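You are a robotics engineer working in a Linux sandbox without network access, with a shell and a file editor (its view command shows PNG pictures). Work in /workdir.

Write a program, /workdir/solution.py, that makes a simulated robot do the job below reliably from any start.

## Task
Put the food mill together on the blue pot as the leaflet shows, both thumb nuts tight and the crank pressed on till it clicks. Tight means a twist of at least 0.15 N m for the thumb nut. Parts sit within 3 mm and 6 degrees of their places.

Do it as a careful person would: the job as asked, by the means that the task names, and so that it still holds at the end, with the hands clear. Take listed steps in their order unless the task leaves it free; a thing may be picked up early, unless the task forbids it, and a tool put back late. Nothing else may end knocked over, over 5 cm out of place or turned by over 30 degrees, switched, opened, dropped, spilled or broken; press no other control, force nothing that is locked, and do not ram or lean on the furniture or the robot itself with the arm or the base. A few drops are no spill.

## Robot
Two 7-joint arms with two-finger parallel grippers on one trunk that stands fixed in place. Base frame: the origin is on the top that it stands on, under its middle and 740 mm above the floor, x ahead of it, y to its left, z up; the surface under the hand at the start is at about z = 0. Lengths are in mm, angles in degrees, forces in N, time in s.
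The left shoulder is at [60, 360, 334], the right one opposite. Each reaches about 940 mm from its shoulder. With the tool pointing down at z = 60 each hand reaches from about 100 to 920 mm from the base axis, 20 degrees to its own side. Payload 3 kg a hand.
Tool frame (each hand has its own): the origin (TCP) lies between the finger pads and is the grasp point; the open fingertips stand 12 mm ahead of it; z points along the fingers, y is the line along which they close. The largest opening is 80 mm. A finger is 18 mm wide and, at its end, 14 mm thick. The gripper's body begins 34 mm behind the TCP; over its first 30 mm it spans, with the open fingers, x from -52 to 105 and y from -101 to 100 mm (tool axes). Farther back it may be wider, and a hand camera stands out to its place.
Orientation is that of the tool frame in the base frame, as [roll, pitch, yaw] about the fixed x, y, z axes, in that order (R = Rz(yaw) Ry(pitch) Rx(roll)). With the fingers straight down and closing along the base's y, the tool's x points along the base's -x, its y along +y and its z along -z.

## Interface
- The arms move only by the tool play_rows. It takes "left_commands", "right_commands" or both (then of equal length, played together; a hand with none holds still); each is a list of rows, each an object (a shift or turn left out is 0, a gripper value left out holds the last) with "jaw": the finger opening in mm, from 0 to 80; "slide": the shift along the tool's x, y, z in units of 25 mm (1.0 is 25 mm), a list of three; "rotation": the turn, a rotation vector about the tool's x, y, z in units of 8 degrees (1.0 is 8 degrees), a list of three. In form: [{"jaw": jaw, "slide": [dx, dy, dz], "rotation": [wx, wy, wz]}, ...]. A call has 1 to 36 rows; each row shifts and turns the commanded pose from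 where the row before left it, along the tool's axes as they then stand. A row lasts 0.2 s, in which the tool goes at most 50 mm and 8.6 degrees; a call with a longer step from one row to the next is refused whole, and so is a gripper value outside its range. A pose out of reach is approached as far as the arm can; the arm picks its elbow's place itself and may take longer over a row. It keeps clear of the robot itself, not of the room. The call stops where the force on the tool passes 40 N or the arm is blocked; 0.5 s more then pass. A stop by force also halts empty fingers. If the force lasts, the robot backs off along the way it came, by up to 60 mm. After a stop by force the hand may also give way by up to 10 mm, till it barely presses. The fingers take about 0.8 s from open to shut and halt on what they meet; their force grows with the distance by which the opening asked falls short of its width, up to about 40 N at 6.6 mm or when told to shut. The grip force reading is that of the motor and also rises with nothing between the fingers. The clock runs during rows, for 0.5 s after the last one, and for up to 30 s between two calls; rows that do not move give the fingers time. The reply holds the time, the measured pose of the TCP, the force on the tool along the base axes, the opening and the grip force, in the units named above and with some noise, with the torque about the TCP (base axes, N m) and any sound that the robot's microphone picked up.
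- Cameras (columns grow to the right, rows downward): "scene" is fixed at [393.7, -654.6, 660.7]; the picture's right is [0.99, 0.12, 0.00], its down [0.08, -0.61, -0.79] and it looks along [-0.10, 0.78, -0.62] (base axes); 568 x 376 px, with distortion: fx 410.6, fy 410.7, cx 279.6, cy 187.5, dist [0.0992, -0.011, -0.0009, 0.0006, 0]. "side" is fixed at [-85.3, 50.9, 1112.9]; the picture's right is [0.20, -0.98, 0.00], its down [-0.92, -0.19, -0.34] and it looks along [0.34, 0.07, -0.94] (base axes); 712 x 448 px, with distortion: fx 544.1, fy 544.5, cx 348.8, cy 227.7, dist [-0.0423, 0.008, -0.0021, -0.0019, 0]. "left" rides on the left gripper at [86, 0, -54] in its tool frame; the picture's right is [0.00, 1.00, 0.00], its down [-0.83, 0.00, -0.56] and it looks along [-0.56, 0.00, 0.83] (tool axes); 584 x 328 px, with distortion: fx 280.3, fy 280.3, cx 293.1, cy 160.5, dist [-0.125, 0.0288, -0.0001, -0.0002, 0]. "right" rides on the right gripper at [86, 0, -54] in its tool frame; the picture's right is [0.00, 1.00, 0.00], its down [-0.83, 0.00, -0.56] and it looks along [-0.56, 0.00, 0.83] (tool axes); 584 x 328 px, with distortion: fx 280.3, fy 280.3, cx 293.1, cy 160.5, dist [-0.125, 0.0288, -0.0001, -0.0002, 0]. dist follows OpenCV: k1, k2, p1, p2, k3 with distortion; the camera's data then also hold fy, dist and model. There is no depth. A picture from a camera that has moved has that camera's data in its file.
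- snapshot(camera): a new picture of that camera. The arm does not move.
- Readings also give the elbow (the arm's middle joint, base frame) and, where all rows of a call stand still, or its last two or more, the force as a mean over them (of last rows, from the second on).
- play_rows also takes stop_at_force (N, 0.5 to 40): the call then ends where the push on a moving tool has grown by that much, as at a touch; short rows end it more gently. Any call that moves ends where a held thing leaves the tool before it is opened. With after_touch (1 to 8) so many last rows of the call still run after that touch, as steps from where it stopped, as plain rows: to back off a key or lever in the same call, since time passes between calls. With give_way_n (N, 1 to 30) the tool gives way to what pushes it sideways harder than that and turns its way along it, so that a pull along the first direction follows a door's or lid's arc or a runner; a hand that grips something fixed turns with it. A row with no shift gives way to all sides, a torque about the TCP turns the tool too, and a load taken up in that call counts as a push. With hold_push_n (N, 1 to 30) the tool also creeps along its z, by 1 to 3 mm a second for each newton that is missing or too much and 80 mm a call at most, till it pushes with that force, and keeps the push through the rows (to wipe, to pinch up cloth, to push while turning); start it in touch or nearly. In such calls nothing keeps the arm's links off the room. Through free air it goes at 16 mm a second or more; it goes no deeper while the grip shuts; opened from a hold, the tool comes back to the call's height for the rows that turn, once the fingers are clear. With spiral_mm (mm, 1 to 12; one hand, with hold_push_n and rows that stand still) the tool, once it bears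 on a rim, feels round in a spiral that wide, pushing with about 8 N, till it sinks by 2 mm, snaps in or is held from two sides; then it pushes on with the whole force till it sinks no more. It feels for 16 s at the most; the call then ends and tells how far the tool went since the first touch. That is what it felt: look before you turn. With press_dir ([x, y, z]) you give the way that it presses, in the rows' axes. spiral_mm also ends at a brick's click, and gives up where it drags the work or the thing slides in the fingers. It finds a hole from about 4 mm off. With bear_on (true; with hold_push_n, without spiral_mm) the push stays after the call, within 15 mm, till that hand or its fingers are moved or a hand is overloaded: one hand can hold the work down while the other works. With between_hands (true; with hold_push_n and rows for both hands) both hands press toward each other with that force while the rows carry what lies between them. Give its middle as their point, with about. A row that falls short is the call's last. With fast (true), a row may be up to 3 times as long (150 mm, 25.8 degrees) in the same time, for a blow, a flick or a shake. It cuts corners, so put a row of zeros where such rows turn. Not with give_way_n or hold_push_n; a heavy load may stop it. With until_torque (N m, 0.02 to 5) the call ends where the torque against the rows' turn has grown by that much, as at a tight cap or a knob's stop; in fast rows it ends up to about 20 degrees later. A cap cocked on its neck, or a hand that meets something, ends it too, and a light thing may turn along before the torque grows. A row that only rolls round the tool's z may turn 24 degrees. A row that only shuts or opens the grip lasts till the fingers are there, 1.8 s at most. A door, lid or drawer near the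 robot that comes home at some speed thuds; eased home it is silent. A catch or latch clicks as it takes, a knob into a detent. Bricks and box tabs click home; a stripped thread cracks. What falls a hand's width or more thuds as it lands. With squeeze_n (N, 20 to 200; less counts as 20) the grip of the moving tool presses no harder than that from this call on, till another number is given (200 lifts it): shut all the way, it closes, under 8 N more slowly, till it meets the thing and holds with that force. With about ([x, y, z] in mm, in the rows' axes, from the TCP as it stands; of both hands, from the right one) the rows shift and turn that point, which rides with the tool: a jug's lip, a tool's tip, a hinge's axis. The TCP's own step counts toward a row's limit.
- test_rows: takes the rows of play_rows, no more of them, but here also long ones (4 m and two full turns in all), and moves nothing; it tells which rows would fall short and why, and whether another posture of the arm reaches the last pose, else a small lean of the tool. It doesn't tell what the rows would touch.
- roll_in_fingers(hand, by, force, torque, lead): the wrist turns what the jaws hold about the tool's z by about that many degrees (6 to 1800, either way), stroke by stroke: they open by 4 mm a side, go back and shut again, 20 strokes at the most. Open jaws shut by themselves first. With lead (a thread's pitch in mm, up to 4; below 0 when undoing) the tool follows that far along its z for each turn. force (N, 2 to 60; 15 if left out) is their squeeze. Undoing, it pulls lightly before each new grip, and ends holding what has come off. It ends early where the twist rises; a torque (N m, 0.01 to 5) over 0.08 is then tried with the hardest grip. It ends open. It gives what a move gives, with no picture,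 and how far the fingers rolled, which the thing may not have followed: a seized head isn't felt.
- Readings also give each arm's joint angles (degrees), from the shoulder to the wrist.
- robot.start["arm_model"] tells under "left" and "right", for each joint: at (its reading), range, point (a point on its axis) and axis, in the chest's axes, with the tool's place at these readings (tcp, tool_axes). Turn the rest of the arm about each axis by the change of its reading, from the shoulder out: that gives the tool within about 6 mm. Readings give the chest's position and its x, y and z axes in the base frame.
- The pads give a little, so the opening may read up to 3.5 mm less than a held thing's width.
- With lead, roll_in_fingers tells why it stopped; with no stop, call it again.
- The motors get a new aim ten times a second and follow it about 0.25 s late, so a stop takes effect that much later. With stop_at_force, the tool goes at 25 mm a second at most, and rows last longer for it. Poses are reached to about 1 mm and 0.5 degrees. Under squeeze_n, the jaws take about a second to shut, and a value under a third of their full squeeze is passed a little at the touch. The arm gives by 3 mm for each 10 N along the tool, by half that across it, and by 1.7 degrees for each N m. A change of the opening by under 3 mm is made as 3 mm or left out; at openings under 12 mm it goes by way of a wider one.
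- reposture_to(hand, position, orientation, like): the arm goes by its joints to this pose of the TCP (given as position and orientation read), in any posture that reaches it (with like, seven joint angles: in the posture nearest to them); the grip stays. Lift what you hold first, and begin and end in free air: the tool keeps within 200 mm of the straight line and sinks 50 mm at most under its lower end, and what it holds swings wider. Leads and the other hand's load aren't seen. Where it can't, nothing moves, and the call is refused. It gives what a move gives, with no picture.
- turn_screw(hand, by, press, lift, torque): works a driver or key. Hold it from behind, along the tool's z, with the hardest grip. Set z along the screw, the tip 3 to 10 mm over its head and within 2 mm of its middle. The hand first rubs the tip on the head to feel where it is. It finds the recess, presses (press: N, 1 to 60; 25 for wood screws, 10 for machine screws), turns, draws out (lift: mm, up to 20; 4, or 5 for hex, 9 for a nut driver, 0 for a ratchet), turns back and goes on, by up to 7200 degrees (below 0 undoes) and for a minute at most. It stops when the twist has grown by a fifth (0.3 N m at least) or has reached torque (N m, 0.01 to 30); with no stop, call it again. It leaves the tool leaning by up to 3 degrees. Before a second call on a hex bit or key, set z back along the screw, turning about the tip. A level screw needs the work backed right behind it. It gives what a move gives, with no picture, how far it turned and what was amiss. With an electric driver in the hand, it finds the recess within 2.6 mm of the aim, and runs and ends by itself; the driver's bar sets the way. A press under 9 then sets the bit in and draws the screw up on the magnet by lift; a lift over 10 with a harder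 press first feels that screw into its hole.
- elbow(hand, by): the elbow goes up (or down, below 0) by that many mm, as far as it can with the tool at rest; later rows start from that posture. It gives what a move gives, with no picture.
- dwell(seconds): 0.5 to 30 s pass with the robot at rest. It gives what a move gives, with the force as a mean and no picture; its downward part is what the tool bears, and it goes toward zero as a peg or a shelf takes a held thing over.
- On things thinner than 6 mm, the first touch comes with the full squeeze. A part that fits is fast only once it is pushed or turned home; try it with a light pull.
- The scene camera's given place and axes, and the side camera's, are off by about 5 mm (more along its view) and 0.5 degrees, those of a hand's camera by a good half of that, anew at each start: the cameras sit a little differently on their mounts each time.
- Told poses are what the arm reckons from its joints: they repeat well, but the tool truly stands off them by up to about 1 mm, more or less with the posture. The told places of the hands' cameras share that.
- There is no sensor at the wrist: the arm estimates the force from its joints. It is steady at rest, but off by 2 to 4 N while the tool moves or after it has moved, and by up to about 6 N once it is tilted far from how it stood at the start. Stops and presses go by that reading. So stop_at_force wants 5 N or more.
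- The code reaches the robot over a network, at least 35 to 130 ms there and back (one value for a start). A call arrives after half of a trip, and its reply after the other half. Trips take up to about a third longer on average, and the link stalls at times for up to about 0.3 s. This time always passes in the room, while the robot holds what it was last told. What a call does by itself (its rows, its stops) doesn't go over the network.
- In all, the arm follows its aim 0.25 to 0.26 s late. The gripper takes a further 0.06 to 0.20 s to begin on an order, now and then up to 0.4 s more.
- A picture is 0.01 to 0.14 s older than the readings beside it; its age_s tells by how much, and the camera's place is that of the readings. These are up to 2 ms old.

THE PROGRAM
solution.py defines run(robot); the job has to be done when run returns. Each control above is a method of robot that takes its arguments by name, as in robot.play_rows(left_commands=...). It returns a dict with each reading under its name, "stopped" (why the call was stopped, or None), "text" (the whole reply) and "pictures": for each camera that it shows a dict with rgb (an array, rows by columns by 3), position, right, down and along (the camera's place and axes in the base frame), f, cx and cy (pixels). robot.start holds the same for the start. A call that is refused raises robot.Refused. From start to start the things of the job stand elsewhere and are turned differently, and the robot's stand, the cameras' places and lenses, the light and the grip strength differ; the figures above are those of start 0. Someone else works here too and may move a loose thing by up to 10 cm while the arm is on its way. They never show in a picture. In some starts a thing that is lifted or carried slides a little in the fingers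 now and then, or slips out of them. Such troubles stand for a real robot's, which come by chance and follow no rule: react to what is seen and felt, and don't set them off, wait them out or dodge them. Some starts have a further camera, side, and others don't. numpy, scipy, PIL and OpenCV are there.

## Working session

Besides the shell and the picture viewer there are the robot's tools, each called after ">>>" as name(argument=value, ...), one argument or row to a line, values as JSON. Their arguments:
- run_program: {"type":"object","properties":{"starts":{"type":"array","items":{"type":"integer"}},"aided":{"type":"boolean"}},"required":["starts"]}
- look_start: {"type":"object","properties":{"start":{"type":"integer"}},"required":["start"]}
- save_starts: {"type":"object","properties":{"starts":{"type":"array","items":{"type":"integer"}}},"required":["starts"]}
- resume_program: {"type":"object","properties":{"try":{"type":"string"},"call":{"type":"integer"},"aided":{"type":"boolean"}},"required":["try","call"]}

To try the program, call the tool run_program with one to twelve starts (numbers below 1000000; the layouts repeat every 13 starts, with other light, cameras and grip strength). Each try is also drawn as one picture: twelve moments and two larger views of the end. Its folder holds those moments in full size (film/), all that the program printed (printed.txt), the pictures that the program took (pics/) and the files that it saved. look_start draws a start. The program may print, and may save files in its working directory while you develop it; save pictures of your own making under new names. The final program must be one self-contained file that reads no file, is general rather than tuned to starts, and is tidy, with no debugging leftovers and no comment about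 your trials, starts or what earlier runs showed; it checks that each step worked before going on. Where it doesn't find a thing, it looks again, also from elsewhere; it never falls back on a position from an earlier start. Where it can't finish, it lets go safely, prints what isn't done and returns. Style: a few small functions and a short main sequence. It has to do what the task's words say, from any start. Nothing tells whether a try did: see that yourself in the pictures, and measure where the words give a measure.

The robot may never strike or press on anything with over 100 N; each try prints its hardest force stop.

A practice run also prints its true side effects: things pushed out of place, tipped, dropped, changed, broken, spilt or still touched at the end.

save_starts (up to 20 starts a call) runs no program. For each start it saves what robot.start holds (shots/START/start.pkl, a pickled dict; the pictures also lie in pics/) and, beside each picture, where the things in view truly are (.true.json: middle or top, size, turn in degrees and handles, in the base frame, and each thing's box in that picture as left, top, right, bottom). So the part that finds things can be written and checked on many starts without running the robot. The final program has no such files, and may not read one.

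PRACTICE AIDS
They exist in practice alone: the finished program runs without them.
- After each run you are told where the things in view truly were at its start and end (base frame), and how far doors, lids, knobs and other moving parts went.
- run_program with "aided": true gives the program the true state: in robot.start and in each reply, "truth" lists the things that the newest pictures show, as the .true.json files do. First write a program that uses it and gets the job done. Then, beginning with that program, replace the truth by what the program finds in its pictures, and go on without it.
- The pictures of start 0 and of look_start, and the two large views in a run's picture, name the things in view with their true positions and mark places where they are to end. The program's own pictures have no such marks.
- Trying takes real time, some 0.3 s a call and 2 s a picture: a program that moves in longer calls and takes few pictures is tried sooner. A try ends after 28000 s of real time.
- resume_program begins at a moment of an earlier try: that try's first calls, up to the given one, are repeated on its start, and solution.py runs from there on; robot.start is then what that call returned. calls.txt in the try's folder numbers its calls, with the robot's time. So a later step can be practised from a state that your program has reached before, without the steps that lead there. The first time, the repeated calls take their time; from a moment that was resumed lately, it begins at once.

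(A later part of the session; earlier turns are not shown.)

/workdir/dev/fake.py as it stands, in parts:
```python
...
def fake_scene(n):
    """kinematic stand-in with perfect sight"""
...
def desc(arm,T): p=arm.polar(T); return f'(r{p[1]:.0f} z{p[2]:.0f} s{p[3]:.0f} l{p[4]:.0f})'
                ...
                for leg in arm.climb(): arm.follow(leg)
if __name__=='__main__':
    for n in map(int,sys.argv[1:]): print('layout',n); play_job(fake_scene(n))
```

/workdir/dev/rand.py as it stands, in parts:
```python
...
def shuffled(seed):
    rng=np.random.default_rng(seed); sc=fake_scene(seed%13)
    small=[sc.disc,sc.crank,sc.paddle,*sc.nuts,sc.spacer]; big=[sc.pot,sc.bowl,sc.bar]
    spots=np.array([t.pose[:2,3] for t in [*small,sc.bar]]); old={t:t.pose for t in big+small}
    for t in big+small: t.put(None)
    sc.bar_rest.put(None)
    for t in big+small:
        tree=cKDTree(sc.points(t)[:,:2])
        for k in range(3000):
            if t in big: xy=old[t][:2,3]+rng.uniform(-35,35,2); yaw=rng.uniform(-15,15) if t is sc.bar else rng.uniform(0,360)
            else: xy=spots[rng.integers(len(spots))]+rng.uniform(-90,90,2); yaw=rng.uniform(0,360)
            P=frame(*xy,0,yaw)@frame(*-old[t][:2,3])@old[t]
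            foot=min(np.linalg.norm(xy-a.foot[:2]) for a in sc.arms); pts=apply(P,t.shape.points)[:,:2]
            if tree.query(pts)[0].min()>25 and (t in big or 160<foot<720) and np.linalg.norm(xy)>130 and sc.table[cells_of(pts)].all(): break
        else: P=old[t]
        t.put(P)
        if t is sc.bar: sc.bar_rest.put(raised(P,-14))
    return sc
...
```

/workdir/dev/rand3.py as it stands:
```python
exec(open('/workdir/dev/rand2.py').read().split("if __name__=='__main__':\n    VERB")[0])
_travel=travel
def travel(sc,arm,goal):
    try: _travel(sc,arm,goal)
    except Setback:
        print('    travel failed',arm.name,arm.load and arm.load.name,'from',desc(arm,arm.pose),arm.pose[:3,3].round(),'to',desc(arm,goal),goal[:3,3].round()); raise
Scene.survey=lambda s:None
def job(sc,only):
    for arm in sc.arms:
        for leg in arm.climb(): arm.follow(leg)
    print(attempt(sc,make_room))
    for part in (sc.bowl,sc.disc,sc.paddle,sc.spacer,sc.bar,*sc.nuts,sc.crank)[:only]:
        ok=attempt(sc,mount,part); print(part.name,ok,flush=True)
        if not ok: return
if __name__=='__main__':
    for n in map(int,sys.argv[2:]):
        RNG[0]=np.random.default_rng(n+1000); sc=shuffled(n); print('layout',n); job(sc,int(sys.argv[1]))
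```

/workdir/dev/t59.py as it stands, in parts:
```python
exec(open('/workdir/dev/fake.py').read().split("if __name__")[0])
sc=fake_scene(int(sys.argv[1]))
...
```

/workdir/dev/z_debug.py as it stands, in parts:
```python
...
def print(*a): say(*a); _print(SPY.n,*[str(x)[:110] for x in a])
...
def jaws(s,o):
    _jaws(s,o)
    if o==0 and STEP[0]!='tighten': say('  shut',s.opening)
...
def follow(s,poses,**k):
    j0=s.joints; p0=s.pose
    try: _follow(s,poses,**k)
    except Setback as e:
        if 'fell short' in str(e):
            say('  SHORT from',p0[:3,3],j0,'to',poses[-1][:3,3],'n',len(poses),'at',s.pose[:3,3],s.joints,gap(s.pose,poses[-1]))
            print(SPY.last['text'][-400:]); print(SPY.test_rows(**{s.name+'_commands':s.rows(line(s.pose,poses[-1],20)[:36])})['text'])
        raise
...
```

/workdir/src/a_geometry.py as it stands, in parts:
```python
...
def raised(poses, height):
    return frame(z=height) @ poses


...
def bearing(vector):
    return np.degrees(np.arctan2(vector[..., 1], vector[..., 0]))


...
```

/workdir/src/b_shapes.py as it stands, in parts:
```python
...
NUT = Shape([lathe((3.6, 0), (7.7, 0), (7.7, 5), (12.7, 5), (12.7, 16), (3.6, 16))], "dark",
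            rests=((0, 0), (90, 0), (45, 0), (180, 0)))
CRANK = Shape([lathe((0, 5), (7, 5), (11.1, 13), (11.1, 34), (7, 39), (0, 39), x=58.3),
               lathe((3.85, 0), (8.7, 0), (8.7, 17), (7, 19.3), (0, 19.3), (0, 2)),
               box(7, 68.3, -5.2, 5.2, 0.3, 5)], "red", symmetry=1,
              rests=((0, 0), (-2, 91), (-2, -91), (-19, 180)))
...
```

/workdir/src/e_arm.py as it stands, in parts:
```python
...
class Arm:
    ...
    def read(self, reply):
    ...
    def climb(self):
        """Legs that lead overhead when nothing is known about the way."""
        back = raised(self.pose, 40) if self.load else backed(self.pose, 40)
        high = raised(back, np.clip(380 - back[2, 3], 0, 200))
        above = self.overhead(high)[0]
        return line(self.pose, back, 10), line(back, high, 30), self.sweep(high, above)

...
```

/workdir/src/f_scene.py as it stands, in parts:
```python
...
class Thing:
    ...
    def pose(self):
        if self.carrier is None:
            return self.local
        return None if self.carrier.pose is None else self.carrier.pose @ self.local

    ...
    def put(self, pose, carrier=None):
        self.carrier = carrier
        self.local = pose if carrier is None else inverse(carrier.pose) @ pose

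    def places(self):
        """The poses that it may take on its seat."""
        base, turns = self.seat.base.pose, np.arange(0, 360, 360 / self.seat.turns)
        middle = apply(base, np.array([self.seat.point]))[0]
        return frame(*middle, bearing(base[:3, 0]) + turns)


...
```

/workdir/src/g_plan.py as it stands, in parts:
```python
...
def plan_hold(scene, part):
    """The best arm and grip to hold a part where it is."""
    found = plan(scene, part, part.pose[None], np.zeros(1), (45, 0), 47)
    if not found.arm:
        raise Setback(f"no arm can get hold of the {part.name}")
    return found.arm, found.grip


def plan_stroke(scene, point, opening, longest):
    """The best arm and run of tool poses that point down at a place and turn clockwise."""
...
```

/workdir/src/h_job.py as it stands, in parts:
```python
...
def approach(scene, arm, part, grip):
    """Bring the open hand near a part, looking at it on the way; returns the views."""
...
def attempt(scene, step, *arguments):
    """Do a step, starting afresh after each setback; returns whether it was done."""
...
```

```bash
cd /workdir && export OMP_NUM_THREADS=1 OPENBLAS_NUM_THREADS=1; cat > dev/t67.py <<'E'
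exec(open('/workdir/dev/fake.py').read().split("if __name__")[0])
for n in range(13):
    sc=fake_scene(n); sc.bowl.put(sc.bowl.places()[0],sc.pot)
    for p in sc.things[3:]: p.put(p.places()[0],sc.bowl) if p.shape not in (CRANK,NUT) else None
    out=[]
    for nut in sc.nuts:
        nut.put(nut.places()[0],sc.bowl)
        arm,st=plan_stroke(sc,np.r_[nut.places()[0][:2,3],nut.height+10],36,28); out.append(f'{arm.name} {len(st)*8} {desc(arm,st[0])}')
    print(n,out,flush=True)
E
python dev/t67.py; cat dev/x6.py; grep -n "STEP" runs/052_start305/log.txt | cut -c1-60
```

```text
0 ['left 224 (r328 z159 s39 l0)', 'right 136 (r620 z160 s121 l-15)']
1 ['right 224 (r567 z159 s129 l0)', 'right 224 (r702 z159 s177 l0)']
2 ['left 224 (r468 z159 s55 l0)', 'right 224 (r616 z159 s153 l0)']
3 ['right 224 (r651 z159 s137 l0)', 'left 224 (r721 z159 s39 l0)']
4 ['left 224 (r472 z159 s87 l0)', 'right 224 (r657 z159 s129 l0)']
5 ['right 224 (r462 z159 s129 l0)', 'left 224 (r519 z159 s87 l0)']
6 ['left 224 (r635 z159 s63 l0)', 'right 224 (r508 z159 s169 l0)']
7 ['right 224 (r485 z159 s177 l0)', 'right 80 (r667 z162 s105 l-30)']
8 ['left 224 (r684 z159 s63 l0)', 'left 224 (r590 z159 s87 l0)']
9 ['left 224 (r659 z159 s47 l0)', 'left 224 (r517 z159 s63 l0)']
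10 ['left 224 (r728 z159 s71 l0)', 'left 120 (r662 z160 s-9 l-15)']
11 ['right 224 (r502 z159 s177 l0)', 'right 224 (r659 z159 s129 l0)']
12 ['right 224 (r494 z159 s177 l0)', 'right 224 (r677 z159 s129 l0)']
MAXREC=16; ORDER=[None]; _plan_shift=plan_shift
def plan_shift(scene, part):
    if ORDER[0] is None: return _plan_shift(scene,part)
    found=min((plan_resting(scene,part,ORDER[0]@frame(yaw=y)) for y in (0,90,180,270)),key=lambda f:f.cost)
    if found.arm: return found
    return _plan_shift(scene,part)
def upset(scene,part):
    for _ in range(2):
        ORDER[0]=part.shape.rests[1]; [a.tried.clear() for a in scene.arms]
        try: clear_hands(scene); shift(scene,part)
        except Setback as e: print('upset:',e); break
        finally: ORDER[0]=None
        if tilt(part.pose)>45: break
    print('upset',part.name,None if part.pose is None else round(tilt(part.pose)))
_job=_run
def _run(robot):
    scene=Scene(robot); clear_hands(scene); scene.survey()
    for part in [*scene.nuts,scene.spacer][:2+int(round(scene.pot.pose[0,3]/10))%2]:
        if all(t.pose is not None for t in scene.things): upset(scene,part)
    try: clear_hands(scene)
    except Setback as e: print('upset:',e)
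    print('JOB'); robot.start={**robot.start,**{k:v for k,v in SPY.last.items() if k.startswith(('left_','right_'))}}
    _job(robot)
1:[0 0s] STEP 1 make_room []
14:[55 82s] STEP 2 mount bowl [('bowl', 572.0, -281.0, 48.0,
38:[79 155s] STEP 3 mount sieve disc [('bowl', 524.0, 21.0, 
62:[109 224s] STEP 4 mount paddle [('bowl', 524.0, 21.0, 108
90:[134 280s] STEP 5 mount spacer [('bowl', 524.0, 21.0, 108
118:[165 340s] STEP 6 mount cross bar [('bowl', 524.0, 21.0,
153:[198 408s] STEP 7 mount thumb nut [('bowl', 524.0, 21.0,
199:[245 492s] STEP 8 tighten thumb nut [('bowl', 523.0, 21.
216:[454 915s] STEP 9 mount thumb nut [('bowl', 525.0, 18.0,
249:[487 972s] STEP 10 tighten thumb nut [('bowl', 525.0, 18
265:[686 1388s] STEP 11 survey [('bowl', 524.0, 22.0, 108.0,
271:[733 1466s] STEP 12 centre_bowl 0 [('bowl', 524.0, 22.0,
302:[791 1579s] STEP 13 mount crank [('bowl', 523.0, 20.0, 1
340:[840 1683s] STEP 14 press_crank [('bowl', 524.0, 20.0, 1
349:[860 1721s] STEP 15 align_crank [('bowl', 524.0, 20.0, 1
350:[865 1732s] STEP 16 centre_bowl 2 [('bowl', 524.0, 20.0,
351:[865 1732s] STEP 17 clear_hands [('bowl', 524.0, 20.0, 1
```

```bash
cd /workdir && export OMP_NUM_THREADS=1 OPENBLAS_NUM_THREADS=1; sed -i 's/and np.linalg.norm(xy)>130 and/and np.linalg.norm(xy)>120 and xy[0]>55 and/' dev/rand.py; cat > dev/rand4.py <<'E'
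exec(open('/workdir/dev/rand3.py').read().split("def job")[0])
VERB=False
def tighten(sc,nut):
    arm,st=plan_stroke(sc,np.r_[nut.places()[0][:2,3],nut.height+10],36,28)
    if len(st)<12: print('    stroke',len(st)*8,desc(arm,st[0]))
    arm.jaws(36); travel(sc,arm,raised(st[len(st)//2],50))
def hold(sc,part):
    arm,grip=plan_hold(sc,part); approach(sc,arm,part,grip)
def press_crank(sc):
    arm,(tool,)=plan_stroke(sc,sc.crank.pose[:3,3]+(0,0,40),0,1); travel(sc,arm,raised(tool,50))
def job(sc):
    for arm in sc.arms:
        for leg in arm.climb(): arm.follow(leg)
    steps=[(make_room,)]+[(mount,p) for p in (sc.bowl,sc.disc,sc.paddle,sc.spacer,sc.bar)]
    for nut in sc.nuts: steps+=[(mount,nut),(tighten,nut)]
    steps+=[(hold,sc.bowl),(mount,sc.crank),(press_crank,),(hold,sc.crank),(clear_hands,)]
    for s in steps:
        if not attempt(sc,*s): return print('    FAILED',s[0].__name__,[p.name for p in s[1:]],flush=True)
for n in range(int(sys.argv[1]),int(sys.argv[2])):
    RNG[0]=np.random.default_rng(n+1000); sc=shuffled(n)
    print('layout',n,n%13,'pot',sc.pot.pose[:2,3].round(),round(bearing(sc.pot.pose[:3,0])),'bowl',sc.bowl.pose[:2,3].round(),flush=True); job(sc)
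print('done')
E
(python dev/rand4.py 200 239 > v/r4a.txt 2>&1 & python dev/rand4.py 239 278 > v/r4b.txt 2>&1; wait); cat v/r4a.txt v/r4b.txt | grep -c layout; cat v/r4a.txt v/r4b.txt | grep -v "travel failed" | uniq -c | grep -B1 -v layout | grep -v "^--" | cut -c1-140
```

```text
Still running in the background as job /tmp/bash_jobs.1000/c7e7d5141869 (pid 14947).
```

```bash
cd /workdir && sleep 540; cat v/r4a.txt v/r4b.txt | grep -c layout; cat v/r4a.txt v/r4b.txt | uniq -c | grep -B1 -v layout | grep -v "^--" | cut -c1-150
```

```text
52
      1 layout 251 4 pot [ 543. -128.] -26 bowl [ 858. -100.]
      1     travel failed left None from (r450 z380 s-8 l0) [425.  97. 380.] to (r451 z96 s-8 l-31) [426.  96.  96.]
      1 Setback: there is no free way for the left hand
      1     travel failed left None from (r450 z380 s-8 l0) [425.  97. 380.] to (r451 z96 s-8 l-31) [426.  96.  96.]
      1 Setback: there is no free way for the left hand
      1     travel failed left None from (r450 z380 s-8 l0) [425.  97. 380.] to (r451 z96 s-8 l-31) [426.  96.  96.]
      1 Setback: there is no free way for the left hand
      1     travel failed left None from (r450 z380 s-8 l0) [425.  97. 380.] to (r451 z96 s-8 l-31) [426.  96.  96.]
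      1 Setback: there is no free way for the left hand
      1     travel failed left None from (r450 z380 s-8 l0) [425.  97. 380.] to (r451 z96 s-8 l-31) [426.  96.  96.]
      1 Setback: there is no free way for the left hand
      1     travel failed left None from (r450 z380 s-8 l0) [425.  97. 380.] to (r451 z96 s-8 l-31) [426.  96.  96.]
      1 Setback: there is no free way for the left hand
      1     travel failed left None from (r450 z380 s-8 l0) [425.  97. 380.] to (r451 z96 s-8 l-31) [426.  96.  96.]
      1 Setback: there is no free way for the left hand
      1     travel failed left None from (r450 z380 s-8 l0) [425.  97. 380.] to (r451 z96 s-8 l-31) [426.  96.  96.]
      1 Setback: there is no free way for the left hand
      1     travel failed left None from (r450 z380 s-8 l0) [425.  97. 380.] to (r451 z96 s-8 l-31) [426.  96.  96.]
      1 Setback: there is no free way for the left hand
      1     travel failed left None from (r450 z380 s-8 l0) [425.  97. 380.] to (r451 z96 s-8 l-31) [426.  96.  96.]
      1 Setback: there is no free way for the left hand
      1     travel failed left None from (r450 z380 s-8 l0) [425.  97. 380.] to (r451 z96 s-8 l-31) [426.  96.  96.]
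      1 Setback: there is no free way for the left hand
      1     travel failed left None from (r450 z380 s-8 l0) [425.  97. 380.] to (r451 z96 s-8 l-31) [426.  96.  96.]
      1 Setback: there is no free way for the left hand
      1     FAILED mount ['crank']
```

```bash
cd /workdir && cmp solution.py solution_053.py && echo same && wc -l solution.py && ls /tmp/bash_jobs.1000/c7e7d5141869; cat /tmp/bash_jobs.1000/c7e7d5141869/rc 2>/dev/null; wc -l v/r4a.txt v/r4b.txt; tail -n 45 v/r4a.txt | cut -c1-200; tail -n 45 v/r4b.txt | cut -c1-200
```

```text
same
1531 solution.py
pid
stderr
stdout
waiter
  26 v/r4a.txt
  51 v/r4b.txt
  77 total
layout 200 5 pot [487.  63.] -81 bowl [ 451. -216.]
layout 201 6 pot [550. -97.] 156 bowl [570. 214.]
layout 202 7 pot [185. -84.] 17 bowl [ 295. -408.]
layout 203 8 pot [393. 190.] 32 bowl [ 357. -125.]
layout 204 9 pot [508.   4.] -134 bowl [ 422. -443.]
layout 205 10 pot [ 335. -214.] -62 bowl [356. 116.]
layout 206 11 pot [ 338. -137.] 75 bowl [ 398. -357.]
layout 207 12 pot [258. -95.] 48 bowl [ 312. -390.]
layout 208 0 pot [239.  13.] 173 bowl [ 391. -274.]
layout 209 1 pot [382. -18.] -36 bowl [ 315. -354.]
layout 210 2 pot [488. -44.] -26 bowl [588. 246.]
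layout 211 3 pot [606. -95.] -97 bowl [ 923. -105.]
layout 212 4 pot [ 536. -161.] 69 bowl [ 879. -122.]
layout 213 5 pot [488.  50.] 54 bowl [ 467. -244.]
layout 214 6 pot [528. 106.] 37 bowl [ 632. -191.]
layout 215 7 pot [ 221. -176.] 81 bowl [ 303. -456.]
layout 216 8 pot [418. 305.] 128 bowl [399. -12.]
layout 217 9 pot [530.  -2.] -94 bowl [ 452. -420.]
layout 218 10 pot [ 348. -184.] -70 bowl [396. 102.]
layout 219 11 pot [302. 163.] -144 bowl [420. 413.]
layout 220 12 pot [325.  49.] -127 bowl [360. 376.]
layout 221 0 pot [220.  51.] -133 bowl [416. 359.]
layout 222 1 pot [380. -38.] -23 bowl [ 315. -369.]
layout 223 2 pot [499. -51.] 68 bowl [567. 306.]
layout 224 3 pot [605. -99.] 49 bowl [878. -69.]
layout 225 4 pot [530. 146.] 104 bowl [832. 114.]
layout 245 11 pot [311. 107.] -35 bowl [387. 363.]
layout 246 12 pot [237. 178.] -168 bowl [302. 527.]
layout 247 0 pot [197. -87.] -46 bowl [ 365. -413.]
layout 248 1 pot [432. -24.] 93 bowl [ 340. -367.]
layout 249 2 pot [499.  49.] 162 bowl [544. 377.]
layout 250 3 pot [589.  89.] -161 bowl [894.  52.]
layout 251 4 pot [ 543. -128.] -26 bowl [ 858. -100.]
    travel failed left None from (r450 z380 s-8 l0) [425.  97. 380.] to (r451 z96 s-8 l-31) [426.  96.  96.]
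Setback: there is no free way for the left hand
    travel failed left None from (r450 z380 s-8 l0) [425.  97. 380.] to (r451 z96 s-8 l-31) [426.  96.  96.]
Setback: there is no free way for the left hand
    travel failed left None from (r450 z380 s-8 l0) [425.  97. 380.] to (r451 z96 s-8 l-31) [426.  96.  96.]
Setback: there is no free way for the left hand
    travel failed left None from (r450 z380 s-8 l0) [425.  97. 380.] to (r451 z96 s-8 l-31) [426.  96.  96.]
Setback: there is no free way for the left hand
    travel failed left None from (r450 z380 s-8 l0) [425.  97. 380.] to (r451 z96 s-8 l-31) [426.  96.  96.]
Setback: there is no free way for the left hand
    travel failed left None from (r450 z380 s-8 l0) [425.  97. 380.] to (r451 z96 s-8 l-31) [426.  96.  96.]
Setback: there is no free way for the left hand
    travel failed left None from (r450 z380 s-8 l0) [425.  97. 380.] to (r451 z96 s-8 l-31) [426.  96.  96.]
Setback: there is no free way for the left hand
    travel failed left None from (r450 z380 s-8 l0) [425.  97. 380.] to (r451 z96 s-8 l-31) [426.  96.  96.]
Setback: there is no free way for the left hand
    travel failed left None from (r450 z380 s-8 l0) [425.  97. 380.] to (r451 z96 s-8 l-31) [426.  96.  96.]
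Setback: there is no free way for the left hand
    travel failed left None from (r450 z380 s-8 l0) [425.  97. 380.] to (r451 z96 s-8 l-31) [426.  96.  96.]
Setback: there is no free way for the left hand
    travel failed left None from (r450 z380 s-8 l0) [425.  97. 380.] to (r451 z96 s-8 l-31) [426.  96.  96.]
Setback: there is no free way for the left hand
    travel failed left None from (r450 z380 s-8 l0) [425.  97. 380.] to (r451 z96 s-8 l-31) [426.  96.  96.]
Setback: there is no free way for the left hand
    FAILED mount ['crank']
layout 252 5 pot [481. -46.] 22 bowl [479. 221.]
layout 253 6 pot [539.  54.] 50 bowl [ 618. -291.]
layout 254 7 pot [208. -62.] -7 bowl [ 325. -360.]
layout 255 8 pot [387.  87.] -79 bowl [ 374. -217.]
layout 256 9 pot [520.  52.] -5 bowl [439. 384.]
layout 257 10 pot [327. 235.] -164 bowl [413. -75.]
layout 258 11 pot [267. 219.] -164 bowl [347. 452.]
layout 259 12 pot [ 261. -248.] -40 bowl [ 298. -581.]
layout 260 0 pot [229. -99.] -10 bowl [ 351. -414.]
layout 261 1 pot [394. -63.] 36 bowl [ 294. -398.]
layout 262 2 pot [496.  55.] 135 bowl [ 601. -261.]
layout 263 3 pot [591. -97.] -145 bowl [911. -89.]
layout 264 4 pot [523. 165.] -130 bowl [826. 120.]
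```

```bash
cd /workdir && ls src dev | head -150 && wc -l src/*.py
```

```text
dev:
base.py
build.py
bundle.py
ctx.sh
dump.py
e1.py
e10.py
e11.py
e12.py
e2.py
e3.py
e4.py
e5.py
e6.py
e7.py
e8.py
e9.py
ed.py
fake.py
h.py
handview.py
lib.py
meas.py
mkres.py
mont.py
mos.py
p40.py
rand.py
rand2.py
rand3.py
rand4.py
res.py
s1.py
show2.py
showfit.py
sol_debug_042.py
sol_debug_046.py
t1.py
t10.py
t11.py
t12.py
t13.py
t14.py
t15.py
t16.py
t17.py
t18.py
t19.py
t2.py
t20.py
t20b.py
t21.py
t22.py
t23.py
t24.py
t25.py
t26.py
t27.py
t28.py
t29.py
t3.py
t30.py
t31.py
t32.py
t33.py
t34.py
t35.py
t4.py
t40.py
t41.py
t42.py
t43.py
t44.py
t45.py
t46.py
t47.py
t48.py
t49.py
t5.py
t50.py
t51.py
t52.py
t53.py
t54.py
t55.py
t56.py
t57.py
t58.py
t59.py
t5b.py
t6.py
t60.py
t61.py
t62.py
t63.py
t64.py
t65.py
t66.py
t67.py
t7.py
t8.py
t9.py
x.py
x1.py
x2.py
x3.py
x4.py
x5.py
x6.py
x7.py
x8.py
z_debug.py

src:
a_geometry.py
b_shapes.py
c_vision.py
d_search.py
e_arm.py
f_scene.py
g_plan.py
h_job.py
  105 src/a_geometry.py
  144 src/b_shapes.py
  144 src/c_vision.py
  133 src/d_search.py
  231 src/e_arm.py
  198 src/f_scene.py
  211 src/g_plan.py
  365 src/h_job.py
 1531 total
```

```bash
cd /workdir && cat src/e_arm.py
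```

```text
# ---------------------------------------------------------------- arms

def balls(x0, x1, y0, y1, z0, z1, radius):
    """Balls (x, y, z, radius) that fill a box, with dents of under 2 mm between them."""
    spans = np.array([(x0, x1), (y0, y1), (z0, z1)]) + (radius, -radius)
    counts = np.ceil(np.diff(spans)[:, 0] / np.sqrt(15 * radius)).astype(int) + 1
    axes = [np.linspace(*span, count) for span, count in zip(spans, counts)]
    return np.stack(np.meshgrid(*axes, radius), -1).reshape(-1, 4)


FINGER_BALLS = np.vstack([balls(-9, 9, 0, 15, -6, 12, 5), balls(-10, 10, 8, 28, -34, -6, 8)])
HAND_BALLS = np.vstack([
    balls(-20, 20, -103, 103, -48, -34, 7), balls(-22, 22, -104, 104, -98, -38, 22),
    balls(-28, 28, -103, 103, -120, -64, 28), balls(-53, -25, -17, 17, -82, -44, 10),
    balls(76, 110, -14, 14, -82, -48, 10), balls(20, 84, -10, 10, -96, -68, 10),
    balls(-20, 20, -94, 94, -152, -112, 20), balls(-50, 50, -50, 50, -133, -101, 16),
    balls(-52, 52, -52, 52, -260, -100, 52)])


def keep_out(side):
    """Points round an arm's foot and round the other, stowed arm, which it isn't let near."""
    foot = lathe((0, 0), (100, 0), (100, 110), (72, 150), (72, 400), (0, 400))
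    bulge = lathe((0, -152), (50, -132), (72, -80), (72, 80), (50, 132), (0, 152))
    other = foot, apply(frame(z=334, yaw=-26 * side, pitch=90), bulge), rod(72, 400, 720)
    solids = [foot + (60, 360 * side, 0), *(solid + (60, -360 * side, 0) for solid in other)]
    return cKDTree(np.vstack([scatter(solid, 10) for solid in solids]))


class Arm:
    """One arm: its readings, its kinematics and its camera."""

    def __init__(self, robot, name):
        self.robot, self.name, self.side = robot, name, 1 if name == "left" else -1
        self.load, self.held, self.clicked, self.tried = None, None, False, []
        self.read(robot.start)
        model, chest = robot.start["arm_model"][name], robot.start["chest position"]
        self.zero, self.limits = np.array(model["at"]), np.array(model["range"])
        self.pivots, self.axes = np.add(model["point"], chest), unit(np.array(model["axis"]))
        self.tool = frame(*np.add(model["tcp"], chest))
        self.tool[:3, :3] = np.transpose(model["tool_axes"])
        self.foot = self.pivots[0] * (1, 1, 0)
        self.home, self.keep_out = self.station(60, 560, 0), keep_out(self.side)
        self.mount = frame(86, 0, -54, pitch=-34.2) @ frame(yaw=90)

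    def read(self, reply):
        roll, pitch, yaw = reply[self.name + "_orientation"]
        self.pose = frame(*reply[self.name + "_position"], yaw, pitch, roll)
        self.joints = np.array(reply[self.name + "_joint angles"])
        self.opening = reply[self.name + "_opening"]
        self.torque = reply[self.name + "_ft_torque"][2]
        self.clicked |= "snap" in str(reply.get("heard"))
        if self.load and (self.opening < 0.8 or "left the tool" in str(reply["stopped"])):
            dropped, self.load = self.load, None
            dropped.put(None)
            raise Setback(f"the {dropped.name} slipped out of the fingers")

    # -- moving

    def rows(self, poses):
        steps = untwist(inverse(np.array([self.pose, *poses[:-1]])) @ poses)
        return [{"slide": (s[:3] / 25).tolist(), "rotation": (s[3:] / 8).tolist()} for s in steps]

    def play(self, rows, **options):
        """Play the rows; returns why they were stopped, if they were."""
        reply = self.robot.play_rows(**{self.name + "_commands": rows}, **options)
        self.read(reply)
        return reply["stopped"]

    def follow(self, poses, exactly=True):
        for first in range(0, len(poses), 24):
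            lead = line(self.pose, poses[first], 45, 8.5)
            stopped = self.play(self.rows([*lead, *poses[first + 1:first + 24]]))
            if stopped:
                raise Setback(f"the {self.name} arm was stopped: {stopped}")
        if exactly:
            self.confirm(poses[-1])

    def confirm(self, goal, allowed=7):
        if np.greater(gap(self.pose, goal), (allowed, 3)).any():
            raise Setback(f"the {self.name} arm fell short")

    def move(self, goal, step=20):
        self.follow(line(self.pose, goal, step))

    def settle(self, goal):
        """Move, then take out what friction leaves of the error."""
        for _ in range(3):
            self.move(goal, 10)
            if np.hypot(*(goal - self.pose)[:2, 3]) < 0.3:
                break

    def feel(self, goal, step=2, force=6):
        """Move slowly toward the goal; returns whether a touch ended the move."""
        poses = line(self.pose, goal, step)
        for first in range(0, len(poses), 36):
            if self.play(self.rows(poses[first:first + 36]), stop_at_force=force):
                return True
        self.confirm(goal, 3.5)
        return False

    def jaws(self, opening):
        if opening > 0:
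            self.load = None
        self.play([{"jaw": min(opening, 80)}] * 2)

    def reposture(self, goal, joints):
        angles = Rotation.from_matrix(goal[:3, :3]).as_euler("xyz", True)
        self.read(self.robot.reposture_to(hand=self.name, position=goal[:3, 3].tolist(),
                                          orientation=angles.tolist(), like=joints.tolist()))
        self.confirm(goal)

    def swing(self, goal):
        """Go by the joints from one overhead pose to that near the goal, with the elbow up."""
        count = int(abs(self.polar(goal) - self.polar(self.pose))[0] / 70) + 1
        for tool, joints in zip(*self.overhead(self.sweep(self.pose, goal, count))):
            self.reposture(tool, joints)

    def stow(self):
        """Go from overhead to the side, with the shoulder's bulge turned from the work."""
        self.swing(self.home)
        self.reposture(self.home, np.array([-130, 0, 70, 110, 0, 70, 0]))

    @property
    def stowed(self):
        return gap(self.pose, self.home)[0] < 10

    # -- seeing

    def snap(self):
        return self.robot.snapshot(camera=self.name)["pictures"][self.name]

    def look(self):
        fingers = self.pose @ frame(yaw=[0, 180]) @ frame(y=self.opening / 2)
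        return View(self.snap(), self.pose @ self.mount, [(FINGER, pose) for pose in fingers])

    def calibrate(self, pictures):
        """Find the camera's true mount from the open fingers, which stay put in its pictures."""
        blend = dict(pictures[0], rgb=np.mean([picture["rgb"] for picture in pictures], 0))
        seen, score = fit(OPEN_JAWS, np.eye(4), [View(blend, self.mount)], [],
                          (2, 2, 3.5, 0.2, 0.2, 0.2), self.mount)
        if score > 0.45:
            self.mount = inverse(seen) @ self.mount

    # -- kinematics

    def station(self, outward, distance, lean, spin=0):
        """A tool pose high over the table, at a bearing to the arm's own side."""
        values = np.broadcast_arrays(outward * self.side, distance, 380, spin * self.side, lean, 0)
        return self.unpolar(np.stack(values, -1))

    def polar(self, tool):
        """Bearing, distance and height from the arm's foot; the tool's spin, lean and roll."""
        offset = tool[..., :3, 3] - self.foot
        angles = Rotation.from_matrix((tool @ DOWN)[..., :3, :3]).as_euler("ZYX", True)
        spin = wrap(angles[..., 0] - bearing(offset) + 45 * self.side) - 45 * self.side
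        return np.stack([bearing(offset), np.hypot(*offset.T[:2]), offset[..., 2], spin,
                         *angles.T[1:]], -1)

    def unpolar(self, values):
        toward, distance, height, spin, lean, roll = np.moveaxis(values, -1, 0)
        return (frame(*self.foot, toward) @ frame(distance, 0, height, spin, lean, roll)) @ DOWN

    def sweep(self, start, end, count=None):
        """Poses that swing round the arm's foot from start (left out) to end."""
        a, b = self.polar(start), self.polar(end)
        if count is None:
            span = abs(b - a)
            way = np.linalg.norm([np.radians(span[0]) * max(a[1], b[1]), *span[1:3]])
            count = int(max(way / 35, np.linalg.norm([span[0] + span[3], *span[4:]]) / 7)) + 1
        return self.unpolar(np.linspace(a, b, count + 1)[1:])

    def overhead(self, tools):
        """Poses above everything on the table, near the tool poses, and their joint angles."""
        outward, spin = (self.polar(tools) * self.side).T[[0, 3]]
        outward, spin = np.clip(outward, -65, 70), np.clip(spin, -195, 105)
        joints = np.stack(np.broadcast_arrays(-outward, -19, 0, 132, 0, 67, spin), -1)
        return self.station(outward, 450, 0, spin), joints

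    def climb(self):
        """Legs that lead overhead when nothing is known about the way."""
        back = raised(self.pose, 40) if self.load else backed(self.pose, 40)
        high = raised(back, np.clip(380 - back[2, 3], 0, 200))
        above = self.overhead(high)[0]
        return line(self.pose, back, 10), line(back, high, 30), self.sweep(high, above)

    def chain(self, joints):
        """The tool's pose, and the joints' points and axes, for rows of joint angles."""
        link, pivots, axes = np.eye(4), [], []
        for pivot, axis, angle in zip(self.pivots, self.axes, (joints - self.zero).T):
            turn = twist(angle[:, None] * np.r_[0, 0, 0, axis])
            turn[:, :3, 3] = pivot - turn[:, :3, :3] @ pivot
            link = link @ turn
            pivots.append(link[:, :3] @ np.r_[pivot, 1])
            axes.append(link[:, :3, :3] @ axis)
        return link @ self.tool, np.stack(pivots, 1), np.stack(axes, 1)

    def solve(self, joints, goals):
        """The joint angles that the arm comes to on small steps to the goals, one for each row."""
        for _ in range(2):
            tools, pivots, axes = self.chain(joints)
            error = np.c_[(goals - tools)[:, :3, 3] / 300,
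                          np.radians(untwist(goals @ inverse(tools))[:, 3:])]
            effect = np.dstack([np.cross(axes, tools[:, None, :3, 3] - pivots) / 300, axes])
            damped = effect.swapaxes(1, 2) @ effect + 1e-3 * np.eye(6)
            step = (effect @ np.linalg.solve(damped, error[..., None]))[..., 0]
            joints = joints + np.degrees(step).clip(-25, 25)
        return joints

    def hand_balls(self, opening):
        finger = FINGER_BALLS + (0, opening / 2, 0, 0)
        return np.vstack([HAND_BALLS, finger, finger * (1, -1, 1, 1)])

    def posture(self, joints, goals, margin=1):
        """For each row of joint angles: its strain (infinite if the goal is missed), and
        the centres of balls that stand for the forearm and wrist."""
        tools, pivots, axes = self.chain(joints)
        spare = np.minimum(joints - self.limits[:, 0], self.limits[:, 1] - joints)
        spare[:, 3] = np.minimum(spare[:, 3], joints[:, 3] - 35)
        good = (gap(tools, goals)[0] < 3) & (spare.min(1) > 3 * margin - 1)
        forearm = np.linspace(pivots[:, 3], pivots[:, 4], 6, axis=1)
        post, other = (np.linalg.norm(forearm[..., :2] - upright, axis=2).min(1)
                       for upright in ((0, 0), self.foot[:2] * (1, -1)))
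        wrist = pivots[:, 4:5] + axes[:, 5:6] * np.array([[-75], [75]])
        outward = unit((pivots[:, 4] - self.foot) * (1, 1, 0))
        splay = np.cross(outward, pivots[:, 3] - self.foot)[:, 2]
        strain = ((ramp(spare, 30, 0) ** 2).sum(1) + ramp(abs(splay), 120, 220) ** 2
                  + (ramp(post, 190, 110) + ramp(other, 280, 200)) / 2
                  + ramp(abs(joints[:, 4]), 50, 100) * ramp(joints[:, 5], 30, 10))
        return np.where(good, strain, np.inf), np.hstack([forearm, wrist])
```

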